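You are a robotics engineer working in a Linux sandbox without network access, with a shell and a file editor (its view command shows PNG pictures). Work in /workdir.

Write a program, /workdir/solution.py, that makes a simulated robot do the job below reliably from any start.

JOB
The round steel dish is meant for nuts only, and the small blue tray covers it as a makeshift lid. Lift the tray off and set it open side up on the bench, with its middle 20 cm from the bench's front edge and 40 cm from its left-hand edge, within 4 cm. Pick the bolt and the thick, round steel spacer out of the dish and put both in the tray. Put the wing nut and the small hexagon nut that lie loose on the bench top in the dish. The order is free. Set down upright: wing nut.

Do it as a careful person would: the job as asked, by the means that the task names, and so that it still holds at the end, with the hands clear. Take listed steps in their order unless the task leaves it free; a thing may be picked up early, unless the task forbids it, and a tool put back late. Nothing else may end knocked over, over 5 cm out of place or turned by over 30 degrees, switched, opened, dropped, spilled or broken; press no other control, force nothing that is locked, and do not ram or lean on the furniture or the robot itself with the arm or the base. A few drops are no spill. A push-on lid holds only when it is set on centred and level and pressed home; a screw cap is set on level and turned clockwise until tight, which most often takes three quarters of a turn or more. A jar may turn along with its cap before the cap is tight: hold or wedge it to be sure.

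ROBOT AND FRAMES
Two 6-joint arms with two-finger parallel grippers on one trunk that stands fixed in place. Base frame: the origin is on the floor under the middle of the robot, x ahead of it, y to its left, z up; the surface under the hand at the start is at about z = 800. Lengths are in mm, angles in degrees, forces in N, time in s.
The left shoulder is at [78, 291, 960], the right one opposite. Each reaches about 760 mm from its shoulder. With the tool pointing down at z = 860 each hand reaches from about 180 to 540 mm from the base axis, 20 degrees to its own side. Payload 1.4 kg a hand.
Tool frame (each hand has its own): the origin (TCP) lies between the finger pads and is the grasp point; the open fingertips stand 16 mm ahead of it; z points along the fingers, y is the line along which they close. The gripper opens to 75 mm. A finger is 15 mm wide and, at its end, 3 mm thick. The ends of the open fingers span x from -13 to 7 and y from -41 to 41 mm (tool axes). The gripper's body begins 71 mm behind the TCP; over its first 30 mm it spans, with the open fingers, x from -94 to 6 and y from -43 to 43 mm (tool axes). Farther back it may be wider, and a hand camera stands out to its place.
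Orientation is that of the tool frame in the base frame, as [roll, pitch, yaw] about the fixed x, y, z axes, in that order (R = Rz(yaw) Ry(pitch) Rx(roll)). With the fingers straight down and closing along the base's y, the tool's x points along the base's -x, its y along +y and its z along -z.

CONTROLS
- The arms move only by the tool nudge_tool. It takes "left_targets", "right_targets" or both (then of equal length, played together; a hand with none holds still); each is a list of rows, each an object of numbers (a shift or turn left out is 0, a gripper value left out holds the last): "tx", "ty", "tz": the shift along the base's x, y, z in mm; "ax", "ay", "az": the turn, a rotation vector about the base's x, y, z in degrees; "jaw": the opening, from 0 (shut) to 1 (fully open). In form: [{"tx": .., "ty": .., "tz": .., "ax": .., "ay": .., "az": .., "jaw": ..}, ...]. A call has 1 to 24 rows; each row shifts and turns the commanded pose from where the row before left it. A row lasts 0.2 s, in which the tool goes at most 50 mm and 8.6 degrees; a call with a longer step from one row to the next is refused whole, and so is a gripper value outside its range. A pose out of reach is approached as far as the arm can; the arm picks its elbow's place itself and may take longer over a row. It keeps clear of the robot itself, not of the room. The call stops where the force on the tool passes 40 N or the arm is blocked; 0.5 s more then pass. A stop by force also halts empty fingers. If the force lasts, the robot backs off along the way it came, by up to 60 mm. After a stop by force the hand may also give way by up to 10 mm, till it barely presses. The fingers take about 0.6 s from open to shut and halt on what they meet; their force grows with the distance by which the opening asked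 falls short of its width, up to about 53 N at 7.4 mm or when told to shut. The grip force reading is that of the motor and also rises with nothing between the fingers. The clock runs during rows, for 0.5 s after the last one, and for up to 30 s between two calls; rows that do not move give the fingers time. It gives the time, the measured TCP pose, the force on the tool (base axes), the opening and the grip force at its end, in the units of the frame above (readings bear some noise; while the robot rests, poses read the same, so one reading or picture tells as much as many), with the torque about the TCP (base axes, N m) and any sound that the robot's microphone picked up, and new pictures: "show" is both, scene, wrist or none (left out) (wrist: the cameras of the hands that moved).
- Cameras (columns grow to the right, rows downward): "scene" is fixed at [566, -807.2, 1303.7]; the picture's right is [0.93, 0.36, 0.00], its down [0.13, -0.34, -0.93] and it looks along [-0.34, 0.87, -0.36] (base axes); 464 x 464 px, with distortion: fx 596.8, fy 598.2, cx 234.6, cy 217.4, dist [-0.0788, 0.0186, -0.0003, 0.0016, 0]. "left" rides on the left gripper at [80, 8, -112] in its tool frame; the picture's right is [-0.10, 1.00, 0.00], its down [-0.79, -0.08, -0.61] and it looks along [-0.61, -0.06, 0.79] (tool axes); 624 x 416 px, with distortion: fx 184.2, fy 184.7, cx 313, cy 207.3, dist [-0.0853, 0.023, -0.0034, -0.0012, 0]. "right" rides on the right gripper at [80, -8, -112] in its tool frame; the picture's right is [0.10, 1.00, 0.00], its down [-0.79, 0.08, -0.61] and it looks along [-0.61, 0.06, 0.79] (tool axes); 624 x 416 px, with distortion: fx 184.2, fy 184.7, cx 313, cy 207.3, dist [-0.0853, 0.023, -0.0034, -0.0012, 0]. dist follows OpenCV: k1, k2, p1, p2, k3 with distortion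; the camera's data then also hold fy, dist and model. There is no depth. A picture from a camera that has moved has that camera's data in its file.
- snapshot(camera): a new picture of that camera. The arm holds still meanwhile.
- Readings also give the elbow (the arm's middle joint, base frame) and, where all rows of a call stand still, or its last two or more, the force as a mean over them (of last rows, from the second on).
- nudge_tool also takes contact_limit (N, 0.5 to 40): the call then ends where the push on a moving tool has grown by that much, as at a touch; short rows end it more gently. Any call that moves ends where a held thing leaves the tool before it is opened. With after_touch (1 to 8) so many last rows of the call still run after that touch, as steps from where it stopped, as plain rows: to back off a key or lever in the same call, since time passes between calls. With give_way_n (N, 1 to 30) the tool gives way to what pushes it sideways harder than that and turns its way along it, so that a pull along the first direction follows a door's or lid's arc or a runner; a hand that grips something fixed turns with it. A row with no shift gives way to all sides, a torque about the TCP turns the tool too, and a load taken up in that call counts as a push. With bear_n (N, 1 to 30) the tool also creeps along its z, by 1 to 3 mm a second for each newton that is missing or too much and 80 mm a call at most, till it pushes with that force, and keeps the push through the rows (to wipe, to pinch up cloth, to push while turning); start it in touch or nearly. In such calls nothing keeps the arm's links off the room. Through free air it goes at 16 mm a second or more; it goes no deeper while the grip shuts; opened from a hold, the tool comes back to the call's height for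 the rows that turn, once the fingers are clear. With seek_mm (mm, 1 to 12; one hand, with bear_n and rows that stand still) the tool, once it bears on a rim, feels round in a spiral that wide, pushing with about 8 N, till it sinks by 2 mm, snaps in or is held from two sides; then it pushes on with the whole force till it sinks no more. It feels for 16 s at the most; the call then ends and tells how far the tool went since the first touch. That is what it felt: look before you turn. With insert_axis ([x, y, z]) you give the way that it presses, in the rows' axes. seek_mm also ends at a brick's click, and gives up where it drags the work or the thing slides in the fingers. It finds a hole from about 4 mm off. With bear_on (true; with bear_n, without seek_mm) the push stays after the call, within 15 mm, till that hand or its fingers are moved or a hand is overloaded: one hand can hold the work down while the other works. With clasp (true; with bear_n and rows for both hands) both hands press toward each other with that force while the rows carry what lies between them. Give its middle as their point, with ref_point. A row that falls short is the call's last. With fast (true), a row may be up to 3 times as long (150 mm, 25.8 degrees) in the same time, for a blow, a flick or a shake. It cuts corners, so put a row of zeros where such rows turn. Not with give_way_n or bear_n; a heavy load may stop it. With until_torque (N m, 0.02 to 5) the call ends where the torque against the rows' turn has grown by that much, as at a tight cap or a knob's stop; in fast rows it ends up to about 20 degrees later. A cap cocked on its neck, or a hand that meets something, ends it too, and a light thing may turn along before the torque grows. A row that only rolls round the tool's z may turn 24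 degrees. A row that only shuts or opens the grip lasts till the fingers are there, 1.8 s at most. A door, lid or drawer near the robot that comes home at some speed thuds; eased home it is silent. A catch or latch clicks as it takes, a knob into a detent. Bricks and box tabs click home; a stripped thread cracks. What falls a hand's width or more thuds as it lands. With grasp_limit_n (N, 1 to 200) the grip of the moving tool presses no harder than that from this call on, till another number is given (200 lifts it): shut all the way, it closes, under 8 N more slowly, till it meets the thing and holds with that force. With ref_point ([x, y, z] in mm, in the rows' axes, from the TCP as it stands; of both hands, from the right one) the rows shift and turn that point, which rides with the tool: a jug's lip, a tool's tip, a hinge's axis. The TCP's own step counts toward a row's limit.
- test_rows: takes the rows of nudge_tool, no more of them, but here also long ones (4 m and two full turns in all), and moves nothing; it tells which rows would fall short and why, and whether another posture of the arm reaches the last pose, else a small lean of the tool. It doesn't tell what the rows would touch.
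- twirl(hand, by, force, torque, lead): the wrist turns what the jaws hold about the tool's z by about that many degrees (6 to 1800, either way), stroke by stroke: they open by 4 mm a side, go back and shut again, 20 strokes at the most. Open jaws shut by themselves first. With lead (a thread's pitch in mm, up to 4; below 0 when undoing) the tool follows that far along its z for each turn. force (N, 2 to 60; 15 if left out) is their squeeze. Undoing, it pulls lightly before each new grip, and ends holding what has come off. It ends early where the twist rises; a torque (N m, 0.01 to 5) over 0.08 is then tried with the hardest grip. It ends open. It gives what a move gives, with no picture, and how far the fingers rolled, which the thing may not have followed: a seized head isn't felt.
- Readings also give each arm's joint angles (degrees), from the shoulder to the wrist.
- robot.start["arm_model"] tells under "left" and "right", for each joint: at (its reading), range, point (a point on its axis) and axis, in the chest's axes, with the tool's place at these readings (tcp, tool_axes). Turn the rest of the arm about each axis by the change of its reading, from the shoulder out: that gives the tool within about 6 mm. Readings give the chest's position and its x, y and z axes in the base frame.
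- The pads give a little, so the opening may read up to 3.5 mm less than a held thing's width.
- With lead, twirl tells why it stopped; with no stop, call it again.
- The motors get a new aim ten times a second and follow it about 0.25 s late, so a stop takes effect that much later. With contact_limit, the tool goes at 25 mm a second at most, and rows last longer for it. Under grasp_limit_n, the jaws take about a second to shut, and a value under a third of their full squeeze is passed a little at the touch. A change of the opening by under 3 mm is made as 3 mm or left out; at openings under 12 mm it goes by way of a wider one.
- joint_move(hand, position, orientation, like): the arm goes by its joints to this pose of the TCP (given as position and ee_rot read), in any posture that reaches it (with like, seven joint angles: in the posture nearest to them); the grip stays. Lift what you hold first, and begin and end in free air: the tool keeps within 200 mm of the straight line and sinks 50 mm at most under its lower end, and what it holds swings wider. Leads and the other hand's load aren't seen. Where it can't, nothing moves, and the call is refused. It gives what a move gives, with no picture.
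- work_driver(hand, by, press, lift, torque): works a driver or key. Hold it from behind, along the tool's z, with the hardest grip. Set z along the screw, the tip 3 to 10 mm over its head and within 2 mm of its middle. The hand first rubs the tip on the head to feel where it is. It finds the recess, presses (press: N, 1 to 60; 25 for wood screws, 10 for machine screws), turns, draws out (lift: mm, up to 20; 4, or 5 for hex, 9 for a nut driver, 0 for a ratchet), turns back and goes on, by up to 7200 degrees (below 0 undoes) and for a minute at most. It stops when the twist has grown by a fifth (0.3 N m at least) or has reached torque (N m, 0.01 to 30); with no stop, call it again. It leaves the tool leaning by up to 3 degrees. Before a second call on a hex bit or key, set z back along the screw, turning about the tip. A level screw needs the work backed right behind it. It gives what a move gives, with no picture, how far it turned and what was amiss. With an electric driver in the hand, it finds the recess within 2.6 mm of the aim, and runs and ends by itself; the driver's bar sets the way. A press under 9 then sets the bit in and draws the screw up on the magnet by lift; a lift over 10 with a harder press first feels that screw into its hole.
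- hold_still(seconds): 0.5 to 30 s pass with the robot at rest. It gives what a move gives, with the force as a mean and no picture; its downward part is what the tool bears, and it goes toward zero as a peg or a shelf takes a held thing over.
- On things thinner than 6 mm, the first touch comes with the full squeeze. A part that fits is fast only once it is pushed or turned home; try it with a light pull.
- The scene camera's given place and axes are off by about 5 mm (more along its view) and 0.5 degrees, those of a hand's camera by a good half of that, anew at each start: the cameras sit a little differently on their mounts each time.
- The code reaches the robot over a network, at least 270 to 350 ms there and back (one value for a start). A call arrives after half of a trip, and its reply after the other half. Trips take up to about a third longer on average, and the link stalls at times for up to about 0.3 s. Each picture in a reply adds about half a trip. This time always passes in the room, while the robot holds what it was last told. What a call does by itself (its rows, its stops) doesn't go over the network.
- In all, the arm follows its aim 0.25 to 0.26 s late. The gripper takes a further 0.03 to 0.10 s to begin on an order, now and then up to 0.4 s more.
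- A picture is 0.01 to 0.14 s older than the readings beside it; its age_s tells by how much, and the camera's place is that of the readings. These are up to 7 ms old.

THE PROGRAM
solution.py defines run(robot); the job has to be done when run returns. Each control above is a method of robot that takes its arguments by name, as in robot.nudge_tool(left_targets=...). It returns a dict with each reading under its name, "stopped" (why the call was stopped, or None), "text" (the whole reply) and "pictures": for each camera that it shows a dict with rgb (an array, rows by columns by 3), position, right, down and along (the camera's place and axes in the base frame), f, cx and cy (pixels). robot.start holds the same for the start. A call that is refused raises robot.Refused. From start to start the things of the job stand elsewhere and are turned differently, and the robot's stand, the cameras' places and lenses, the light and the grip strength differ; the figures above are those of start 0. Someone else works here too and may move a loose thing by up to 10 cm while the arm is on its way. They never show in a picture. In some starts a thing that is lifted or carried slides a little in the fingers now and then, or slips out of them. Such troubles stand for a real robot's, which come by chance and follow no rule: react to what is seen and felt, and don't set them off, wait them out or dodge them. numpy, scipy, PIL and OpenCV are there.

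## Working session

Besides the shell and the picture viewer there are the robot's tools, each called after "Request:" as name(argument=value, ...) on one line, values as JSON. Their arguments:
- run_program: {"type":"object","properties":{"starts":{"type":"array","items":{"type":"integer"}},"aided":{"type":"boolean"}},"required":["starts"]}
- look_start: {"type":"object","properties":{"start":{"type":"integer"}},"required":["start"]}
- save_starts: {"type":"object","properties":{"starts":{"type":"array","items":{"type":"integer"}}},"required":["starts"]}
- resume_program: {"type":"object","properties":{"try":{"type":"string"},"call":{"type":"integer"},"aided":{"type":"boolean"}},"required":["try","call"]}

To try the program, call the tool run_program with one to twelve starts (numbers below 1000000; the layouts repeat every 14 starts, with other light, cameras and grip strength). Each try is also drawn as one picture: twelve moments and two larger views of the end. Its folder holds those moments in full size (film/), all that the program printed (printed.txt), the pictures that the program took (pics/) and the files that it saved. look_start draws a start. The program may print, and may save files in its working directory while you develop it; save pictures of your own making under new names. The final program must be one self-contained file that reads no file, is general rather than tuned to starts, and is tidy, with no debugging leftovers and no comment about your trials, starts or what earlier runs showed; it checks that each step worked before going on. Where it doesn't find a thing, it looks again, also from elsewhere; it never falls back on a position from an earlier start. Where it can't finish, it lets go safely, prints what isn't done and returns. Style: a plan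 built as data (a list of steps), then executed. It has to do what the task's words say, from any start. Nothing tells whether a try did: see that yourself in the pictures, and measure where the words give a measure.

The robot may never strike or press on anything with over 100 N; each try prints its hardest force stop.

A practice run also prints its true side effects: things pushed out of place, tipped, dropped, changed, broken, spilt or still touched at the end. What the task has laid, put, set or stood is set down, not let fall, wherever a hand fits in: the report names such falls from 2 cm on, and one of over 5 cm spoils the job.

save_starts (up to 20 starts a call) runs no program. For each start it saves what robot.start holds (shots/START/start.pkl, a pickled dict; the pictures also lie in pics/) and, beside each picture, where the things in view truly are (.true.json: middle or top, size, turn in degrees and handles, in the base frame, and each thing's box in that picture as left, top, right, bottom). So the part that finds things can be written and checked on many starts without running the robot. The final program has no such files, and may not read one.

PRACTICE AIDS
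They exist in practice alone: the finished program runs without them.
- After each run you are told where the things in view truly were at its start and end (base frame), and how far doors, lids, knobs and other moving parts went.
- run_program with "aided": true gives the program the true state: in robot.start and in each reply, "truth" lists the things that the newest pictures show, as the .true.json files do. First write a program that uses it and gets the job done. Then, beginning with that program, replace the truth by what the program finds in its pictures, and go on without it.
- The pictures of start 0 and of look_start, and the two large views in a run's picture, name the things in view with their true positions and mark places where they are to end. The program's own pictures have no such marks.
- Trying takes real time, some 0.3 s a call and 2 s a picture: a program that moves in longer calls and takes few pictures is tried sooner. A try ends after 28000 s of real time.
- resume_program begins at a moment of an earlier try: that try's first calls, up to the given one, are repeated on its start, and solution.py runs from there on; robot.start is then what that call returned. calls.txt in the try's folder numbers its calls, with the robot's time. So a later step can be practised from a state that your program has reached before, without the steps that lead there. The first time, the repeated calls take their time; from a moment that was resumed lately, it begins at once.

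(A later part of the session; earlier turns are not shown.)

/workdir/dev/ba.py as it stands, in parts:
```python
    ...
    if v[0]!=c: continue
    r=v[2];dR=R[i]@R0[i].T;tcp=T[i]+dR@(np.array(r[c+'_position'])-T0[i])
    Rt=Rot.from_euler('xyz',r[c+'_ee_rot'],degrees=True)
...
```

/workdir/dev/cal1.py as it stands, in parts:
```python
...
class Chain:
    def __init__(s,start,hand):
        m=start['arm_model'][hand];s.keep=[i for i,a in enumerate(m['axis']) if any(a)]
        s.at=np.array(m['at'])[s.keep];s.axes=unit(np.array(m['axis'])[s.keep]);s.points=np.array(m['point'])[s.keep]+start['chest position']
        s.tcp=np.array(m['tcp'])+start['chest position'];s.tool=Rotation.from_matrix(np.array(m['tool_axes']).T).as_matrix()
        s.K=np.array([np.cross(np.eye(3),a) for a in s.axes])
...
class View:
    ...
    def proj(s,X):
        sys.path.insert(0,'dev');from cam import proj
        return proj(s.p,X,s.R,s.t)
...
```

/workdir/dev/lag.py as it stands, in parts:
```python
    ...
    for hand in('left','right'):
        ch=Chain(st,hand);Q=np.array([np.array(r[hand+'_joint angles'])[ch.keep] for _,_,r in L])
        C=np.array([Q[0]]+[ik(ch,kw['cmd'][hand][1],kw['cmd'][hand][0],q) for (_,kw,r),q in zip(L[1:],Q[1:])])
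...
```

```bash
mkdir -p /workdir/src; cd /workdir/src; cat > a_geometry.py <<'E'
import itertools
from dataclasses import dataclass, field

import cv2
import numpy as np
from scipy import ndimage
from scipy.optimize import least_squares
from scipy.spatial.transform import Rotation

HANDS = ("left", "right")
SIDE = {"left": 1.0, "right": -1.0}
BENCH_Z = 800.0
UP = np.array([0.0, 0.0, 1.0])
FULL_GAP = 75.0
TIP = 16.0  # the fingertips stand this far ahead of the TCP


class Trouble(Exception):
    """A step did not work out."""


# ---------------------------------------------------------------- geometry


def unit(v):
    return v / np.linalg.norm(v, axis=-1, keepdims=True)


def turn(vector):
    """Rotation matrices of rotation vectors given in degrees."""
    return Rotation.from_rotvec(vector, degrees=True).as_matrix()


def turn_vector(matrix):
    return Rotation.from_matrix(matrix).as_rotvec(degrees=True)


def spin(yaw):
    return turn(np.multiply.outer(yaw, UP))


def apply(matrices, vectors):
    return np.einsum("...ij,...j->...i", matrices, vectors)


def attitude(yaw, lean=0.0, roll=0.0):
    """Fingers down and camera facing yaw; lean swings the fingertips ahead, roll to the left."""
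    angles = np.stack(np.broadcast_arrays(yaw, np.negative(lean), roll), -1)
    return Rotation.from_euler("ZYX", angles, degrees=True).as_matrix() @ np.diag([-1.0, 1.0, -1.0])


def bearing(vector):
    return np.degrees(np.arctan2(vector[..., 1], vector[..., 0]))


def wrap(angle, period=360.0):
    return (angle + period / 2) % period - period / 2


def grid(*axes):
    """All combinations of the values, one to a row."""
    return np.stack(np.meshgrid(*axes, indexing="ij"), -1).reshape(-1, len(axes)).astype(float)


def steps(half_width, step):
    return np.arange(-int(half_width / step), int(half_width / step) + 1) * step


# ---------------------------------------------------------------- kinematics


class Chain:
    """One arm's kinematics, as the motors read them and as they truly are."""

    # The errors of the readings, with their expected values and spreads.
    OFFSETS, SHIFT, MOUNT, SAG = slice(0, 6), slice(6, 9), slice(9, 12), slice(12, 15)
    EXPECTED = np.array([0, 0, 0, 0, 0, 0, 0, 0, 0, 0, 0, 0, 0.2, 0.2, 1.6])
    SPREAD = np.array([0.5, 0.4, 0.4, 3.5, 2.5, 3, 5, 5, 5, 0.3, 0.3, 0.3, 0.15, 0.2, 0.7])
    MARGIN = np.array([[5, 5, 20, 5, 25, 8], [5, 5, 12, 7, 25, 8]])  # kept from the joints' ends

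    def __init__(self, start, hand):
        model, chest = start["arm_model"][hand], np.array(start["chest position"])
        self.hand = hand
        self.moving = [i for i, axis in enumerate(model["axis"]) if any(axis)]
        self.at, self.axes, self.points, ranges = (
            np.array(model[key])[self.moving] for key in ("at", "axis", "point", "range"))
        self.axes, self.points = unit(self.axes), self.points + chest
        self.low, self.high = ranges[:, 0] + self.MARGIN[0], ranges[:, 1] - self.MARGIN[1]
        self.tcp = model["tcp"] + chest
        self.tool = turn(turn_vector(np.transpose(model["tool_axes"])))
        self.cross = np.array([np.cross(np.eye(3), axis) for axis in self.axes])
        self.errors = self.EXPECTED.copy()
        self.mount_shift = np.zeros(3)

    def forward(self, q):
        """The tool's axes and place, and each joint's axis and place, by the motors."""
        angles = np.radians(q - self.at)[..., None, None]
        axes, points = [], []
        rot, shift = np.broadcast_to(np.eye(3), q.shape[:-1] + (3, 3)), 0.0
        for k, cross in enumerate(self.cross):
            axes.append(rot @ self.axes[k])
            points.append(rot @ self.points[k] + shift)
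            angle = angles[..., k, :, :]
            rot = rot @ (np.eye(3) + np.sin(angle) * cross + (1 - np.cos(angle)) * (cross @ cross))
            shift = points[-1] - rot @ self.points[k]
        return rot @ self.tool, rot @ self.tcp + shift, np.stack(axes, -2), np.stack(points, -2)

    def true(self, q, errors=None):
        """As forward, with the joints' offsets and sag. The TCP errs little with the arm ahead."""
        errors = self.errors if errors is None else errors
        _, tcp, axes, points = self.forward(q)
        weight_at = 0.8 * points[..., 5, :] + 0.2 * tcp
        levers = np.cross(axes, weight_at[..., None, :] - points)[..., 2] / 300
        sag = np.r_[0, errors[self.SAG], 0, 0] * levers
        rot, tcp, axes, points = self.forward(q + errors[self.OFFSETS] - sag)
        ahead = self.at * [0, 1, 1, 1, 1, 0]
        plain, bent = self.forward(np.array([ahead, ahead + errors[self.OFFSETS]]))[1]
        shift = errors[self.SHIFT] + plain - bent
        return rot, tcp + shift, axes, points + shift

    def inverse(self, rot, tcp, q=None, model=None):
        """Joint readings for true tool poses, and whether they lie well within reach."""
        if q is None:
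            way = tcp - self.points[0]
            q = np.zeros(tcp.shape[:-1] + (6,)) + [0, 30, 90, 55, 90, 0]
            q[..., 0] = bearing(way) * self.axes[0, 2]
            q[..., 5] = wrap(bearing(-rot[..., 0]) - bearing(way)) * self.axes[5, 2]
        for _ in range(12):
            now_rot, now, axes, points = (model or self.true)(q)
            twist = np.cross(now_rot, rot, axis=-2).sum(-1) / 2
            miss = np.concatenate([200 * twist, tcp - now], -1)
            if np.abs(miss).max() < 0.01:
                break
            jac = np.concatenate([200 * axes, np.cross(axes, now[..., None, :] - points)], -1)
            normal = jac @ jac.swapaxes(-1, -2) + 20 * np.eye(6)
            step = np.degrees(np.linalg.solve(normal, jac @ miss[..., None])[..., 0])
            q = q + step / np.maximum(1, np.abs(step).max(-1, keepdims=True) / 25)
        inside = ((q >= self.low) & (q <= self.high)).all(-1)
        return q, inside & (np.abs(miss).max(-1) < 0.3)

    def joints(self, reply):
        """The joint angles that go with a reply's pose reading."""
        rot = Rotation.from_euler("xyz", reply[self.hand + "_ee_rot"], degrees=True).as_matrix()
        q = np.array(reply[self.hand + "_joint angles"])[self.moving]
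        return self.inverse(rot, np.array(reply[self.hand + "_position"]), q, self.forward)[0]


E
cat > b_view.py <<'E'
# ---------------------------------------------------------------- pictures

# A finger's outline in the tool frame: z, x of its slanted front edge, and its thickness.
FINGER = np.array([[16, -6, 2.6], [8, -13, 3.8], [0, -17.5, 5], [-10, -23.5, 6.7],
                   [-28, -35, 13.6], [-50, -60, 23], [-71, -90, 23]], float)
FINGER_BACK = 6.5


def finger_points(gap, side):
    """The corners of one finger's cross sections."""
    return np.array([[x, side * (gap / 2 + y), z] for z, front, thickness in FINGER
                     for x, y in ((front, 0), (FINGER_BACK, 0), (FINGER_BACK, thickness))])


def sample(image, pixels):
    """The image's values at these places, interpolated."""
    flat = pixels.reshape(-1, 2).astype(np.float32)
    padded = np.pad(flat, ((0, -len(flat) % 1024), (0, 0))).reshape(-1, 1024, 2)
    values = cv2.remap(image, padded, None, cv2.INTER_LINEAR)
    return values.reshape((-1,) + image.shape[2:])[:len(flat)].reshape(pixels.shape[:-1] + image.shape[2:])


def steepest(image, pixels, normals, reach):
    """Where the image falls most steeply along each normal, and how steeply."""
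    along = steps(reach + 0.5, 0.25)
    profile = sample(image, pixels[:, None] + along[:, None] * normals[:, None])
    fall = profile[:, :-4] - profile[:, 4:]
    fall = ndimage.gaussian_filter1d(fall, 1.5, axis=1)
    best, rows = fall.argmax(1).clip(1, fall.shape[1] - 2), np.arange(len(fall))
    before, peak, after = (fall[rows, best + k] for k in (-1, 0, 1))
    offset = along[best + 2] + 0.125 * (before - after) / np.minimum(before - 2 * peak + after, -1e-6)
    is_peak = (peak >= before) & (peak >= after)
    return pixels + (offset * is_peak)[:, None] * normals, peak * is_peak


class View:
    """A hand camera's picture, with the best estimate of where it was taken."""

    def __init__(self, reply, chain):
        picture = reply["pictures"][chain.hand]
        self.chain, self.q = chain, chain.joints(reply)
        self.gap = reply[chain.hand + "_finger_gap"]
        self.rgb = np.ascontiguousarray(picture["rgb"], np.uint8)
        self.grey = cv2.GaussianBlur(self.rgb.mean(2, dtype=np.float32), (0, 0), 0.7)
        self.focal = np.array([picture["f"], picture["fy"]])
        self.centre = np.array([picture["cx"], picture["cy"]])
        self.dist = np.array(picture["dist"], float)
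        self.rot = turn(turn_vector(np.transpose([picture[key] for key in ("right", "down", "along")])))
        self.place = np.array(picture["position"], float)
        tool, tcp = chain.forward(self.q)[:2]
        self.mount_rot, self.mount_place = tool.T @ self.rot, tool.T @ (self.place - tcp)
        self.slack = np.zeros(6)  # this picture's own small turn and shift
        self.free = self.unhidden()

    def image_of(self, local):
        """The pixels of points given in the camera's axes."""
        k1, k2, p1, p2, k3 = self.dist
        depth = np.maximum(local[..., 2], 0.3 * np.linalg.norm(local, axis=-1))
        x, y = local[..., 0] / depth, local[..., 1] / depth
        r2 = x * x + y * y
        gain = 1 + r2 * (k1 + r2 * (k2 + r2 * k3))
        return self.centre + self.focal * np.stack([x * gain + 2 * p1 * x * y + p2 * (r2 + 2 * x * x),
                                                    y * gain + 2 * p2 * x * y + p1 * (r2 + 2 * y * y)], -1)

    def pixels(self, points):
        return self.image_of((points - self.place) @ self.rot)

    def tool_pixels(self, points, shift=None):
        shift = self.chain.mount_shift if shift is None else shift
        return self.image_of((points - self.mount_place - shift) @ self.mount_rot)

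    def rays(self, pixels):
        """Unit rays through the pixels, in the camera's axes."""
        flat = cv2.undistortPointsIter(((pixels - self.centre) / self.focal)[:, None], np.eye(3), self.dist,
                                       None, None, (cv2.TERM_CRITERIA_COUNT, 30, 0))[:, 0]
        return unit(np.c_[flat, np.ones(len(flat))])

    def unhidden(self, margin=4):
        """1 where the hand's own gripper does not hide the scene."""
        hidden = np.zeros(self.grey.shape, np.uint8)
        parts = [finger_points(self.gap, side)[k:k + 6] for side in (-1, 1) for k in range(0, 18, 3)]
        parts += [grid([-94, FINGER_BACK], [-52, 52], [-68, -101]), grid([-80, -10], [-36, 36], [-101, -150])]
        for part in parts:
            cv2.fillConvexPoly(hidden, cv2.convexHull(self.tool_pixels(part).round().astype(np.int32)), 1)
        hidden[[0, -1]] = hidden[:, [0, -1]] = 1
        return (cv2.distanceTransform(1 - hidden, cv2.DIST_L2, 3) > margin).astype(np.float32)

    def sees(self, pixels):
        return sample(self.free, pixels) > 0.99

    def across(self, points, outward, tangent):
        """Pixels of points on an edge, and the edge's outward normals in the picture."""
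        pixels = self.pixels(points)
        normals = unit(self.pixels(points + 0.5 * tangent) - pixels + 1e-9)[..., ::-1] * [1, -1]
        flip = ((self.pixels(points + 0.5 * outward) - pixels) * normals).sum(-1, keepdims=True) < 0
        return pixels, np.where(flip, -normals, normals)


def overhead(views, images, xs, ys, z):
    """The images laid onto the level plane at z, with NaN where a view shows nothing."""
    points = grid(xs, ys, [z])
    layers = []
    for view, image in zip(views, images):
        pixels = view.pixels(points)
        layers.append(np.where(view.sees(pixels), sample(image, pixels), np.nan).reshape(len(xs), len(ys)))
    return np.array(layers)


def middle_layer(layers):
    """The median over the layers that show a place."""
    count = np.isfinite(layers).sum(0)[None]
    ordered = np.sort(layers, 0)
    return (np.take_along_axis(ordered, (count - 1) // 2, 0) + np.take_along_axis(ordered, count // 2, 0))[0] / 2


E
cat > c_calib.py <<'E'
# ---------------------------------------------------------------- calibration


def fit_mount(chain, views):
    """Find how the camera sits on the hand from the outline of the open fingers."""
    view = views[0]
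    image = np.percentile([v.grey for v in views], 80, axis=0).astype(np.float32)
    z = np.arange(15.0, -45, -1.0)
    front, thickness = (np.interp(-z, -FINGER[:, 0], FINGER[:, k]) for k in (1, 2))
    curves = []
    for side in (-1, 1):
        back = np.c_[np.full_like(z, FINGER_BACK), side * (FULL_GAP / 2 + thickness), z]
        tip = grid(np.arange(4.0, -5, -1), [side * FULL_GAP / 2], [TIP])
        slant = np.c_[front, np.full_like(z, side * FULL_GAP / 2), z][z > -22]
        curves += [(back, side), (tip, -side), (slant, -side)]
    points = np.concatenate([curve for curve, _ in curves])
    normals = []
    for curve, side in curves:
        normal = unit(np.gradient(view.tool_pixels(curve), axis=0))[:, ::-1] * [1, -1]
        normals.append(normal * np.sign(normal[:, :1]) * side)
    normals = np.concatenate(normals)
    shifts = grid(steps(6, 1.0), steps(6, 1.0), steps(6, 2.0))
    pixels = view.tool_pixels(points, shifts[:, None])
    contrast = (sample(image, pixels + 1.5 * normals) - sample(image, pixels - 1.5 * normals)).mean(1)
    fit = np.r_[shifts[contrast.argmax()], 0.0]
    for reach in (3, 2):
        found, strength = steepest(-image, view.tool_pixels(points, fit[:3]), normals, reach)
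        good = strength > 0.3 * np.percentile(strength, 80)

        def misses(x):
            off = ((view.tool_pixels(points, x[:3]) - found) * normals).sum(1) + x[3]
            return np.r_[off[good], x[:3] / 3, x[3]]

        fit = least_squares(misses, fit, loss="cauchy", f_scale=0.5).x
    chain.mount_shift = fit[:3]
    for view in views:
        view.free = view.unhidden(margin=2.5)


class Calibration:
    """Fits the arms' errors and the bench's corner to what all pictures show.

    Features seen in two pictures must lie on rays that meet, and the bench's front and
    left-hand edges must be level straight lines at the bench's height.
    """

    SLACK = np.array([0.12, 0.12, 0.12, 0.45, 0.45, 0.45])  # play in the joints: degrees, mm
    SLAB = 30.0  # about the bench top's thickness

    def __init__(self, chains):
        self.chains, self.views = chains, []
        self.features, self.links = [], []
        self.bench = None  # the corner's x and y, and the bench's turn
        self.edges = {}
        self.sift = cv2.SIFT_create(1200, contrastThreshold=0.015)

    def add(self, view, partners=4):
        """Take in a picture and match it to the most similar earlier ones."""
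        self.place_views([view])
        points, marks = self.sift.detectAndCompute(cv2.cvtColor(view.rgb, cv2.COLOR_RGB2GRAY), view.free.astype(np.uint8))
        if len(points) < 12:
            rays = marks = None
        else:
            rays = view.rays(np.array([point.pt for point in points]) - 0.25)
            marks = np.sqrt(marks / marks.sum(1, keepdims=True))
        apart = [np.linalg.norm(view.place - other.place) + 4 * np.linalg.norm(turn_vector(view.rot @ other.rot.T))
                 for other in self.views]
        for i in np.argsort(apart)[:partners]:
            other_rays, other_marks = self.features[i]
            if marks is None or other_marks is None:
                continue
            pairs = [(best.queryIdx, best.trainIdx) for best, second in cv2.BFMatcher().knnMatch(other_marks, marks, k=2)
                     if best.distance < 0.75 * second.distance]
            if len(pairs) < 12:
                continue
            a, b = other_rays[[k for k, _ in pairs]], rays[[k for _, k in pairs]]
            _, agree = cv2.findEssentialMat(a[:, :2] / a[:, 2:], b[:, :2] / b[:, 2:], np.eye(3),
                                            cv2.USAC_MAGSAC, 0.999, 1 / view.focal[0])
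            if agree is not None and agree.sum() >= 10:
                self.links.append((i, len(self.views), a[agree[:, 0] > 0], b[agree[:, 0] > 0]))
        self.views.append(view)
        self.features.append((rays, marks))

    @staticmethod
    def cameras(chain, views, errors):
        """The cameras' axes and places by the arm's model."""
        tool, tcp = chain.true(np.array([view.q for view in views]), errors)[:2]
        mount = tool @ turn(errors[Chain.MOUNT])
        offsets = np.array([view.mount_place for view in views]) + chain.mount_shift
        return mount @ np.array([view.mount_rot for view in views]), tcp + apply(mount, offsets)

    def place_views(self, views):
        for chain in self.chains:
            own = [view for view in views if view.chain is chain]
            if own:
                for view, rot, place in zip(own, *self.cameras(chain, own, chain.errors)):
                    view.rot, view.place = turn(view.slack[:3]) @ rot, place + view.slack[3:]

    def bench_axes(self):
        """The corner, and the directions away from the front edge and from the left-hand edge."""
        rot = spin(self.bench[2])
        return np.r_[self.bench[:2], BENCH_Z], rot[:, 0], -rot[:, 1]

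    def bench_coordinates(self, points):
        """Distances from the front edge and from the left-hand edge."""
        corner, back, right = self.bench_axes()
        return np.stack([(points - corner) @ back, (points - corner) @ right], -1)

    def find_bench(self):
        """The bright top's front left corner in an overhead mosaic of the pictures."""
        xs, ys = np.arange(80.0, 760, 4), np.arange(-420.0, 560, 4)
        layers = overhead(self.views, [v.grey / np.percentile(v.grey, 90) for v in self.views], xs, ys, BENCH_Z)
        mosaic = middle_layer(layers).astype(np.float32)

        def rise(points, inward):
            inside, outside = (sample(mosaic, ((points + k * 10 * inward)[..., 1::-1] - [ys[0], xs[0]]) / 4) for k in (1, -1))
            return np.nan_to_num(inside - outside).clip(-0.1, 0.4).mean(-1)

        corners = grid(np.arange(120.0, 460, 3), np.arange(60.0, 500, 3), [BENCH_Z])[:, None]
        along, best = np.arange(12.0, 300, 12)[:, None], -np.inf
        for yaw in steps(12, 1.5):
            back, right = spin(yaw)[:, 0], -spin(yaw)[:, 1]
            score = rise(corners + 1.5 * along * right, back) + rise(corners + along * back, right)
            if score.max() > best:
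                best, self.bench = score.max(), np.r_[corners[score.argmax(), 0, :2], yaw]
        return best > 0.3

    def trace_edges(self, index, reach):
        """Rays to the bench's two edges in one picture. An edge seen from outside is less sure."""
        view, (corner, back, right) = self.views[index], self.bench_axes()
        self.edges[index] = []
        for front, tangent, outward, length in ((True, right, -back, 650), (False, back, -right, 400)):
            points = corner + np.arange(10.0, length, 10)[:, None] * tangent
            outside = (view.place - corner) @ outward > -5
            pixels, normals = view.across(points, outward, tangent)
            face = np.abs(((view.pixels(points - self.SLAB * UP) - pixels) * normals).sum(1)) * outside
            found, strength = steepest(view.grey, pixels + normals * face[:, None] / 2, normals, reach + face.mean() / 2)
            good = view.sees(pixels + reach * normals) & view.sees(pixels - reach * normals) & (strength > 12)
            if good.sum() >= 5:
                self.edges[index].append((front, outside * self.SLAB / 2, view.rays(found[good]), 0.7 + 2 * face[good]))

    def equations(self):
        """Blocks of misses, in their standard deviations, with the columns they bear on."""
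        for i, j, rays_i, rays_j in self.links:
            first, second = self.views[i], self.views[j]
            base = second.place - first.place
            way, length = unit(base), np.linalg.norm(base)
            if length < 8:
                continue
            a, b = rays_i @ first.rot.T, rays_j @ second.rot.T
            way_a, way_b, both = np.cross(way, a), np.cross(way, b), np.cross(a, b)
            by_shift = (both - np.outer(both @ way, way)) / length
            slopes = np.c_[np.radians(np.cross(way_b, a)), -by_shift, np.radians(np.cross(b, way_a)), by_shift]
            sigma = 0.35 / first.focal[0] * np.sqrt((way_a ** 2 + way_b ** 2).sum(1) + 1e-3)
            yield np.r_[3 + 6 * i:9 + 6 * i, 3 + 6 * j:9 + 6 * j], both @ way / sigma, slopes / sigma[:, None]
        for i, edges in self.edges.items():
            view, (corner, back, right) = self.views[i], self.bench_axes()
            for front, depth, rays, sigma in edges:
                tangent, arm, b = right if front else back, corner - depth * UP - view.place, rays @ view.rot.T
                normal = np.cross(arm, tangent)
                slopes = np.c_[np.cross(tangent, b)[:, :2], np.radians(b @ np.cross(arm, np.cross(UP, tangent))),
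                               np.radians(np.cross(b, normal)), -np.cross(tangent, b)]
                sigma = sigma / view.focal[0] * np.linalg.norm(normal)
                yield np.r_[0:3, 3 + 6 * i:9 + 6 * i], b @ normal / sigma, slopes / sigma[:, None]

    def solve(self, tolerances=(4, 2, 2)):
        """Robust Gauss-Newton steps on the bench, each picture's slack and the arms' errors."""
        size, count = 3 + 6 * len(self.views), len(Chain.SPREAD)
        effect = np.zeros((size, count * len(self.chains)))
        for c, chain in enumerate(self.chains):
            own = [i for i, view in enumerate(self.views) if view.chain is chain]
            views, rows = [self.views[i] for i in own], (3 + 6 * np.array(own)[:, None] + np.arange(6)).ravel()
            rot, place = self.cameras(chain, views, chain.errors)
            for k, change in enumerate(np.eye(count) * 0.01):
                new_rot, new_place = self.cameras(chain, views, chain.errors + change)
                effect[rows, c * count + k] = np.c_[turn_vector(new_rot @ rot.swapaxes(1, 2)), new_place - place].ravel() / 0.01
        effect = np.c_[np.eye(size), effect]
        spread = np.r_[100, 100, 3, np.tile(self.SLACK, len(self.views)), np.tile(Chain.SPREAD, len(self.chains))]
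        for tolerance in tolerances:
            normal, gradient = np.zeros((size, size)), np.zeros(size)
            for columns, misses, slopes in self.equations():
                weighted = slopes.T / (1 + (misses / tolerance) ** 2) * min(1.0, 80 / len(misses))
                normal[np.ix_(columns, columns)] += weighted @ slopes
                gradient[columns] += weighted @ misses
            drift = np.r_[0, 0, 0, np.ravel([view.slack for view in self.views]),
                          np.ravel([chain.errors - Chain.EXPECTED for chain in self.chains])]
            step = -np.linalg.solve(effect.T @ normal @ effect + np.diag(spread ** -2.0),
                                    effect.T @ gradient + drift / spread ** 2)
            if self.bench is not None:
                self.bench = self.bench + step[:3]
            for view, change in zip(self.views, step[3:size].reshape(-1, 6)):
                view.slack = view.slack + change
            for chain, change in zip(self.chains, step[size:].reshape(-1, count)):
                chain.errors = chain.errors + change
            self.place_views(self.views)

    def begin(self):
        """The first fit; tells whether the bench was found."""
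        for chain in self.chains:
            fit_mount(chain, [view for view in self.views if view.chain is chain and view.gap > FULL_GAP - 1])
        self.place_views(self.views)
        self.bench, self.edges = None, {}
        self.solve((30, 20, 10, 5, 3, 2))
        if not self.find_bench():
            return False
        for reach, tolerances in ((10, (20, 10, 5, 3)), (4, (4, 2, 2)), (2.5, (2, 2, 2))):
            for index in range(len(self.views)):
                self.trace_edges(index, reach)
            self.solve(tolerances)
        return True

    def update(self, view):
        self.add(view)
        self.trace_edges(len(self.views) - 1, 3)
        self.solve()


E
cd /workdir; cat > dev/t_cal.py <<'E'
import sys,pickle,time
src=''.join(open('src/'+f).read() for f in('a_geometry.py','b_view.py','c_calib.py'));exec(compile(src,'lib','exec'))
np.set_printoptions(linewidth=200,suppress=True,precision=2)
sel=eval(sys.argv[1])
for run in('003_start2','003_start7','003_start0'):
    L=pickle.load(open(f'runs/{run}/log.pkl','rb'));st=L[0][2]
    t0=time.process_time()
    ch=[Chain(st,h) for h in HANDS];cal=Calibration(ch)
    for k in sel:
        for c in ch: cal.add(View(L[k][2],c),partners=12)
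    t1=time.process_time();ok=cal.begin();t2=time.process_time()
    top=[t for t in st['truth'] if t['name']=='workbench top'][0]['top'];C=np.array([top[0]-260,top[1]+300,800.])
    print(run,ok,'bench',cal.bench-np.r_[C[:2],0],'t %.1f %.1f'%(t1-t0,t2-t1),'cross',sum(len(a) for i,j,a,b in cal.links if cal.views[i].chain is not cal.views[j].chain),'all',sum(len(a) for i,j,a,b in cal.links))
    corner,back,right=cal.bench_axes();G=np.c_[back,-right,UP]
    for c in ch:
        x,P=pickle.load(open(f'runs/{run}/cal_{c.hand}.pkl','rb'))
        V=[View(r,c) for _,_,r in L if c.hand in r['pictures']];cal.place_views(V)
        d=np.array([np.r_[turn_vector(G.T@v.rot@R.T),G.T@(v.place-corner)+C-t] for v,(R,t) in zip(V,P)])
        print('  ',c.hand,c.errors,'mount',c.mount_shift,x[12:15],'\n      diff mean',d.mean(0),'sd',d.std(0))
E
python3 dev/t_cal.py "[0,1,4,9,12,15,21]"
```

```text
003_start2 True bench [ 1.2   1.12 -0.32] t 3.5 1.9 cross 209 all 1513
   left [ 0.14 -0.31 -0.11  5.79 -0.26  1.86  0.85  1.81  1.09 -0.12 -0.05  0.14  0.19  0.17  2.05] mount [-3.21  0.83  1.21] [-2.07 -1.08  3.27] 
      diff mean [ 0.    0.06 -0.02 -0.39  0.29 -2.27] sd [0.1  0.14 0.14 0.48 0.79 0.46]
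   right [ 0.23  0.15  0.06 -4.07  0.21  1.03 -0.85 -1.81  0.95  1.09  0.55 -0.5   0.16 -0.06  1.81] mount [ 5.26  0.38 -6.69] [ 3.66  0.9  -4.46] 
      diff mean [-0.12  0.   -0.04  0.24 -2.    3.05] sd [0.28 0.41 0.13 1.11 0.62 1.01]
003_start7 True bench [-0.99  1.25 -0.27] t 3.3 1.8 cross 378 all 1581
   left [ 0.31  0.2   0.06  0.03  0.21 -0.92  0.77  2.98  2.26  0.    0.27 -0.11  0.2   0.16  1.2 ] mount [-0.76 -2.82 -2.56] [ 1.12 -0.59 -2.14] 
      diff mean [ 0.14 -0.16 -0.06 -1.62  0.09 -3.14] sd [0.12 0.15 0.13 1.21 0.77 0.4 ]
   right [ 0.39 -0.33  0.07  3.83  2.24 -4.24 -0.77 -2.98  4.68 -0.26  0.29  0.11  0.15  0.18  1.67] mount [1.68 0.08 2.58] [1.36 0.72 0.65] 
      diff mean [-0.11  0.18  0.13  1.02  2.75  0.07] sd [0.1  0.11 0.12 0.55 0.75 0.44]
003_start0 True bench [ 3.75 -1.57 -0.3 ] t 3.5 1.7 cross 399 all 1658
   left [-0.41 -0.   -0.18 -1.21 -1.39  1.24  2.52  0.28  0.3   0.35 -0.   -0.11  0.34  0.14 -0.02] mount [ 0.58 -0.68  1.01] [ 0.56 -1.25  1.5 ] 
      diff mean [ 0.1   0.13 -0.12 -0.04  1.76 -4.06] sd [0.11 0.17 0.15 0.67 0.63 0.68]
   right [-0.15 -0.38 -0.57  0.62  2.33  1.6  -2.52 -0.28  3.64  0.12 -0.91  0.31 -0.06  0.03  4.39] mount [-4.73 -0.42  0.92] [-3.51 -0.3   0.09] 
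      diff mean [-0.54  0.24  0.02  0.65  3.97  5.17] sd [0.29 0.15 0.18 0.75 0.78 0.49]
```

```bash
cd /workdir; cat > dev/t_beam.py <<'E'
import sys,pickle,time
src=''.join(open('src/'+f).read() for f in('a_geometry.py','b_view.py','c_calib.py'));exec(compile(src,'lib','exec'))
run='003_start0'
L=pickle.load(open(f'runs/{run}/log.pkl','rb'));st=L[0][2]
c=Chain(st,'left');x,P=pickle.load(open(f'runs/{run}/cal_left.pkl','rb'))
V=[View(r,c) for _,_,r in L if c.hand in r['pictures']]
ims=[]
for k in(1,5,10,21):
    v=V[k];v.rot,v.place=P[k];im=(255*(v.rgb[:,:,::-1]/255.)**.5).astype(np.uint8)
    for (x,z),col in(((160,893),(0,0,255)),((160,843),(0,255,0)),((140,893),(255,0,0))):
        for u in v.pixels(grid([x],np.arange(-300,400,20),[z])): cv2.circle(im,tuple(u.round().astype(int)),1,col,-1)
    ims.append(im);print(v.place)
p=st['pictures']['scene'];sys.path.insert(0,'dev');import cam
im=(255*(p['rgb'][:,:,::-1]/255.)**.5).astype(np.uint8)
for (x,z),col in(((160,893),(0,0,255)),((160,843),(0,255,0)),((140,893),(255,0,0))):
    for u in cam.proj(p,grid([x],np.arange(-300,400,20),[z])): cv2.circle(im,tuple(u.round().astype(int)),1,col,-1)
ims[1][:]=0;ims[1][:,:464]=im[48:]
cv2.imwrite('view/a.png',np.vstack([np.hstack(ims[:2]),np.hstack(ims[2:])]))
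E
python3 dev/t_beam.py
```

```text
[ 238.86246495  210.89380324 1104.1470518 ]
[ 225.0825112   236.5875598  1081.18442275]
[ 412.10672825  224.55942093 1034.4747275 ]
[ 214.91838313  198.12545699 1043.04947171]
```

View /workdir/view/a.png

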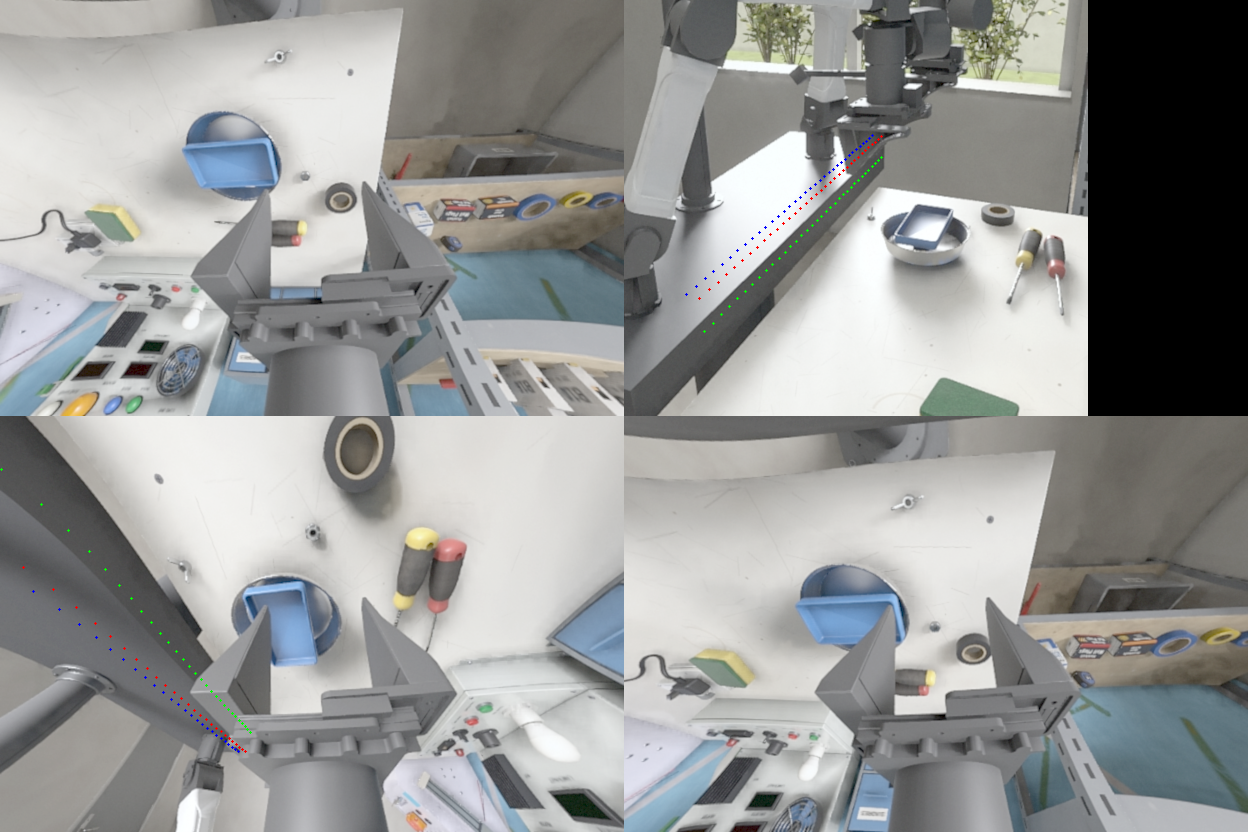

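```bash
cd /workdir; ls; ls src dev runs; cat src/a_geometry.py src/b_view.py
```

```text
dev
pics
runs
shots
solution.py
src
start0
tools_list.py
view
dev:
ba.py
cal1.py
cam.py
chk0.py
fing.py
fitk.py
fitk2.py
kin0.py
lag.py
rec_head.py
sfm.py
t_beam.py
t_cal.py

runs:
002_start2
003_start0
003_start2
003_start7

src:
a_geometry.py
b_view.py
c_calib.py
import itertools
from dataclasses import dataclass, field

import cv2
import numpy as np
from scipy import ndimage
from scipy.optimize import least_squares
from scipy.spatial.transform import Rotation

HANDS = ("left", "right")
SIDE = {"left": 1.0, "right": -1.0}
BENCH_Z = 800.0
UP = np.array([0.0, 0.0, 1.0])
FULL_GAP = 75.0
TIP = 16.0  # the fingertips stand this far ahead of the TCP


class Trouble(Exception):
    """A step did not work out."""


# ---------------------------------------------------------------- geometry


def unit(v):
    return v / np.linalg.norm(v, axis=-1, keepdims=True)


def turn(vector):
    """Rotation matrices of rotation vectors given in degrees."""
    return Rotation.from_rotvec(vector, degrees=True).as_matrix()


def turn_vector(matrix):
    return Rotation.from_matrix(matrix).as_rotvec(degrees=True)


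def spin(yaw):
    return turn(np.multiply.outer(yaw, UP))


def apply(matrices, vectors):
    return np.einsum("...ij,...j->...i", matrices, vectors)


def attitude(yaw, lean=0.0, roll=0.0):
    """Fingers down and camera facing yaw; lean swings the fingertips ahead, roll to the left."""
    angles = np.stack(np.broadcast_arrays(yaw, np.negative(lean), roll), -1)
    return Rotation.from_euler("ZYX", angles, degrees=True).as_matrix() @ np.diag([-1.0, 1.0, -1.0])


def bearing(vector):
    return np.degrees(np.arctan2(vector[..., 1], vector[..., 0]))


def wrap(angle, period=360.0):
    return (angle + period / 2) % period - period / 2


def grid(*axes):
    """All combinations of the values, one to a row."""
    return np.stack(np.meshgrid(*axes, indexing="ij"), -1).reshape(-1, len(axes)).astype(float)


def steps(half_width, step):
    return np.arange(-int(half_width / step), int(half_width / step) + 1) * step


# ---------------------------------------------------------------- kinematics


class Chain:
    """One arm's kinematics, as the motors read them and as they truly are."""

    # The errors of the readings, with their expected values and spreads.
    OFFSETS, SHIFT, MOUNT, SAG = slice(0, 6), slice(6, 9), slice(9, 12), slice(12, 15)
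    EXPECTED = np.array([0, 0, 0, 0, 0, 0, 0, 0, 0, 0, 0, 0, 0.2, 0.2, 1.6])
    SPREAD = np.array([0.5, 0.4, 0.4, 3.5, 2.5, 3, 5, 5, 5, 0.3, 0.3, 0.3, 0.15, 0.2, 0.7])
    MARGIN = np.array([[5, 5, 20, 5, 25, 8], [5, 5, 12, 7, 25, 8]])  # kept from the joints' ends

    def __init__(self, start, hand):
        model, chest = start["arm_model"][hand], np.array(start["chest position"])
        self.hand = hand
        self.moving = [i for i, axis in enumerate(model["axis"]) if any(axis)]
        self.at, self.axes, self.points, ranges = (
            np.array(model[key])[self.moving] for key in ("at", "axis", "point", "range"))
        self.axes, self.points = unit(self.axes), self.points + chest
        self.low, self.high = ranges[:, 0] + self.MARGIN[0], ranges[:, 1] - self.MARGIN[1]
        self.tcp = model["tcp"] + chest
        self.tool = turn(turn_vector(np.transpose(model["tool_axes"])))
        self.cross = np.array([np.cross(np.eye(3), axis) for axis in self.axes])
        self.errors = self.EXPECTED.copy()
        self.mount_shift = np.zeros(3)

    def forward(self, q):
        """The tool's axes and place, and each joint's axis and place, by the motors."""
        angles = np.radians(q - self.at)[..., None, None]
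        axes, points = [], []
        rot, shift = np.broadcast_to(np.eye(3), q.shape[:-1] + (3, 3)), 0.0
        for k, cross in enumerate(self.cross):
            axes.append(rot @ self.axes[k])
            points.append(rot @ self.points[k] + shift)
            angle = angles[..., k, :, :]
            rot = rot @ (np.eye(3) + np.sin(angle) * cross + (1 - np.cos(angle)) * (cross @ cross))
            shift = points[-1] - rot @ self.points[k]
        return rot @ self.tool, rot @ self.tcp + shift, np.stack(axes, -2), np.stack(points, -2)

    def true(self, q, errors=None):
        """As forward, with the joints' offsets and sag. The TCP errs little with the arm ahead."""
        errors = self.errors if errors is None else errors
        _, tcp, axes, points = self.forward(q)
        weight_at = 0.8 * points[..., 5, :] + 0.2 * tcp
        levers = np.cross(axes, weight_at[..., None, :] - points)[..., 2] / 300
        sag = np.r_[0, errors[self.SAG], 0, 0] * levers
        rot, tcp, axes, points = self.forward(q + errors[self.OFFSETS] - sag)
        ahead = self.at * [0, 1, 1, 1, 1, 0]
        plain, bent = self.forward(np.array([ahead, ahead + errors[self.OFFSETS]]))[1]
        shift = errors[self.SHIFT] + plain - bent
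        return rot, tcp + shift, axes, points + shift

    def inverse(self, rot, tcp, q=None, model=None):
        """Joint readings for true tool poses, and whether they lie well within reach."""
        if q is None:
            way = tcp - self.points[0]
            q = np.zeros(tcp.shape[:-1] + (6,)) + [0, 30, 90, 55, 90, 0]
            q[..., 0] = bearing(way) * self.axes[0, 2]
            q[..., 5] = wrap(bearing(-rot[..., 0]) - bearing(way)) * self.axes[5, 2]
        for _ in range(12):
            now_rot, now, axes, points = (model or self.true)(q)
            twist = np.cross(now_rot, rot, axis=-2).sum(-1) / 2
            miss = np.concatenate([200 * twist, tcp - now], -1)
            if np.abs(miss).max() < 0.01:
                break
            jac = np.concatenate([200 * axes, np.cross(axes, now[..., None, :] - points)], -1)
            normal = jac @ jac.swapaxes(-1, -2) + 20 * np.eye(6)
            step = np.degrees(np.linalg.solve(normal, jac @ miss[..., None])[..., 0])
            q = q + step / np.maximum(1, np.abs(step).max(-1, keepdims=True) / 25)
        inside = ((q >= self.low) & (q <= self.high)).all(-1)
        return q, inside & (np.abs(miss).max(-1) < 0.3)

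    def joints(self, reply):
        """The joint angles that go with a reply's pose reading."""
        rot = Rotation.from_euler("xyz", reply[self.hand + "_ee_rot"], degrees=True).as_matrix()
        q = np.array(reply[self.hand + "_joint angles"])[self.moving]
        return self.inverse(rot, np.array(reply[self.hand + "_position"]), q, self.forward)[0]


# ---------------------------------------------------------------- pictures

# A finger's outline in the tool frame: z, x of its slanted front edge, and its thickness.
FINGER = np.array([[16, -6, 2.6], [8, -13, 3.8], [0, -17.5, 5], [-10, -23.5, 6.7],
                   [-28, -35, 13.6], [-50, -60, 23], [-71, -90, 23]], float)
FINGER_BACK = 6.5


def finger_points(gap, side):
    """The corners of one finger's cross sections."""
    return np.array([[x, side * (gap / 2 + y), z] for z, front, thickness in FINGER
                     for x, y in ((front, 0), (FINGER_BACK, 0), (FINGER_BACK, thickness))])


def sample(image, pixels):
    """The image's values at these places, interpolated."""
    flat = pixels.reshape(-1, 2).astype(np.float32)
    padded = np.pad(flat, ((0, -len(flat) % 1024), (0, 0))).reshape(-1, 1024, 2)
    values = cv2.remap(image, padded, None, cv2.INTER_LINEAR)
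    return values.reshape((-1,) + image.shape[2:])[:len(flat)].reshape(pixels.shape[:-1] + image.shape[2:])


def steepest(image, pixels, normals, reach):
    """Where the image falls most steeply along each normal, and how steeply."""
    along = steps(reach + 0.5, 0.25)
    profile = sample(image, pixels[:, None] + along[:, None] * normals[:, None])
    fall = profile[:, :-4] - profile[:, 4:]
    fall = ndimage.gaussian_filter1d(fall, 1.5, axis=1)
    best, rows = fall.argmax(1).clip(1, fall.shape[1] - 2), np.arange(len(fall))
    before, peak, after = (fall[rows, best + k] for k in (-1, 0, 1))
    offset = along[best + 2] + 0.125 * (before - after) / np.minimum(before - 2 * peak + after, -1e-6)
    is_peak = (peak >= before) & (peak >= after)
    return pixels + (offset * is_peak)[:, None] * normals, peak * is_peak


class View:
    """A hand camera's picture, with the best estimate of where it was taken."""

    def __init__(self, reply, chain):
        picture = reply["pictures"][chain.hand]
        self.chain, self.q = chain, chain.joints(reply)
        self.gap = reply[chain.hand + "_finger_gap"]
        self.rgb = np.ascontiguousarray(picture["rgb"], np.uint8)
        self.grey = cv2.GaussianBlur(self.rgb.mean(2, dtype=np.float32), (0, 0), 0.7)
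        self.focal = np.array([picture["f"], picture["fy"]])
        self.centre = np.array([picture["cx"], picture["cy"]])
        self.dist = np.array(picture["dist"], float)
        self.rot = turn(turn_vector(np.transpose([picture[key] for key in ("right", "down", "along")])))
        self.place = np.array(picture["position"], float)
        tool, tcp = chain.forward(self.q)[:2]
        self.mount_rot, self.mount_place = tool.T @ self.rot, tool.T @ (self.place - tcp)
        self.slack = np.zeros(6)  # this picture's own small turn and shift
        self.free = self.unhidden()

    def image_of(self, local):
        """The pixels of points given in the camera's axes."""
        k1, k2, p1, p2, k3 = self.dist
        depth = np.maximum(local[..., 2], 0.3 * np.linalg.norm(local, axis=-1))
        x, y = local[..., 0] / depth, local[..., 1] / depth
        r2 = x * x + y * y
        gain = 1 + r2 * (k1 + r2 * (k2 + r2 * k3))
        return self.centre + self.focal * np.stack([x * gain + 2 * p1 * x * y + p2 * (r2 + 2 * x * x),
                                                    y * gain + 2 * p2 * x * y + p1 * (r2 + 2 * y * y)], -1)

    def pixels(self, points):
        return self.image_of((points - self.place) @ self.rot)

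    def tool_pixels(self, points, shift=None):
        shift = self.chain.mount_shift if shift is None else shift
        return self.image_of((points - self.mount_place - shift) @ self.mount_rot)

    def rays(self, pixels):
        """Unit rays through the pixels, in the camera's axes."""
        flat = cv2.undistortPointsIter(((pixels - self.centre) / self.focal)[:, None], np.eye(3), self.dist,
                                       None, None, (cv2.TERM_CRITERIA_COUNT, 30, 0))[:, 0]
        return unit(np.c_[flat, np.ones(len(flat))])

    def unhidden(self, margin=4):
        """1 where the hand's own gripper does not hide the scene."""
        hidden = np.zeros(self.grey.shape, np.uint8)
        parts = [finger_points(self.gap, side)[k:k + 6] for side in (-1, 1) for k in range(0, 18, 3)]
        parts += [grid([-94, FINGER_BACK], [-52, 52], [-68, -101]), grid([-80, -10], [-36, 36], [-101, -150])]
        for part in parts:
            cv2.fillConvexPoly(hidden, cv2.convexHull(self.tool_pixels(part).round().astype(np.int32)), 1)
        hidden[[0, -1]] = hidden[:, [0, -1]] = 1
        return (cv2.distanceTransform(1 - hidden, cv2.DIST_L2, 3) > margin).astype(np.float32)

    def sees(self, pixels):
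        return sample(self.free, pixels) > 0.99

    def across(self, points, outward, tangent):
        """Pixels of points on an edge, and the edge's outward normals in the picture."""
        pixels = self.pixels(points)
        normals = unit(self.pixels(points + 0.5 * tangent) - pixels + 1e-9)[..., ::-1] * [1, -1]
        flip = ((self.pixels(points + 0.5 * outward) - pixels) * normals).sum(-1, keepdims=True) < 0
        return pixels, np.where(flip, -normals, normals)


def overhead(views, images, xs, ys, z):
    """The images laid onto the level plane at z, with NaN where a view shows nothing."""
    points = grid(xs, ys, [z])
    layers = []
    for view, image in zip(views, images):
        pixels = view.pixels(points)
        layers.append(np.where(view.sees(pixels), sample(image, pixels), np.nan).reshape(len(xs), len(ys)))
    return np.array(layers)


def middle_layer(layers):
    """The median over the layers that show a place."""
    count = np.isfinite(layers).sum(0)[None]
    ordered = np.sort(layers, 0)
    return (np.take_along_axis(ordered, (count - 1) // 2, 0) + np.take_along_axis(ordered, count // 2, 0))[0] / 2
```

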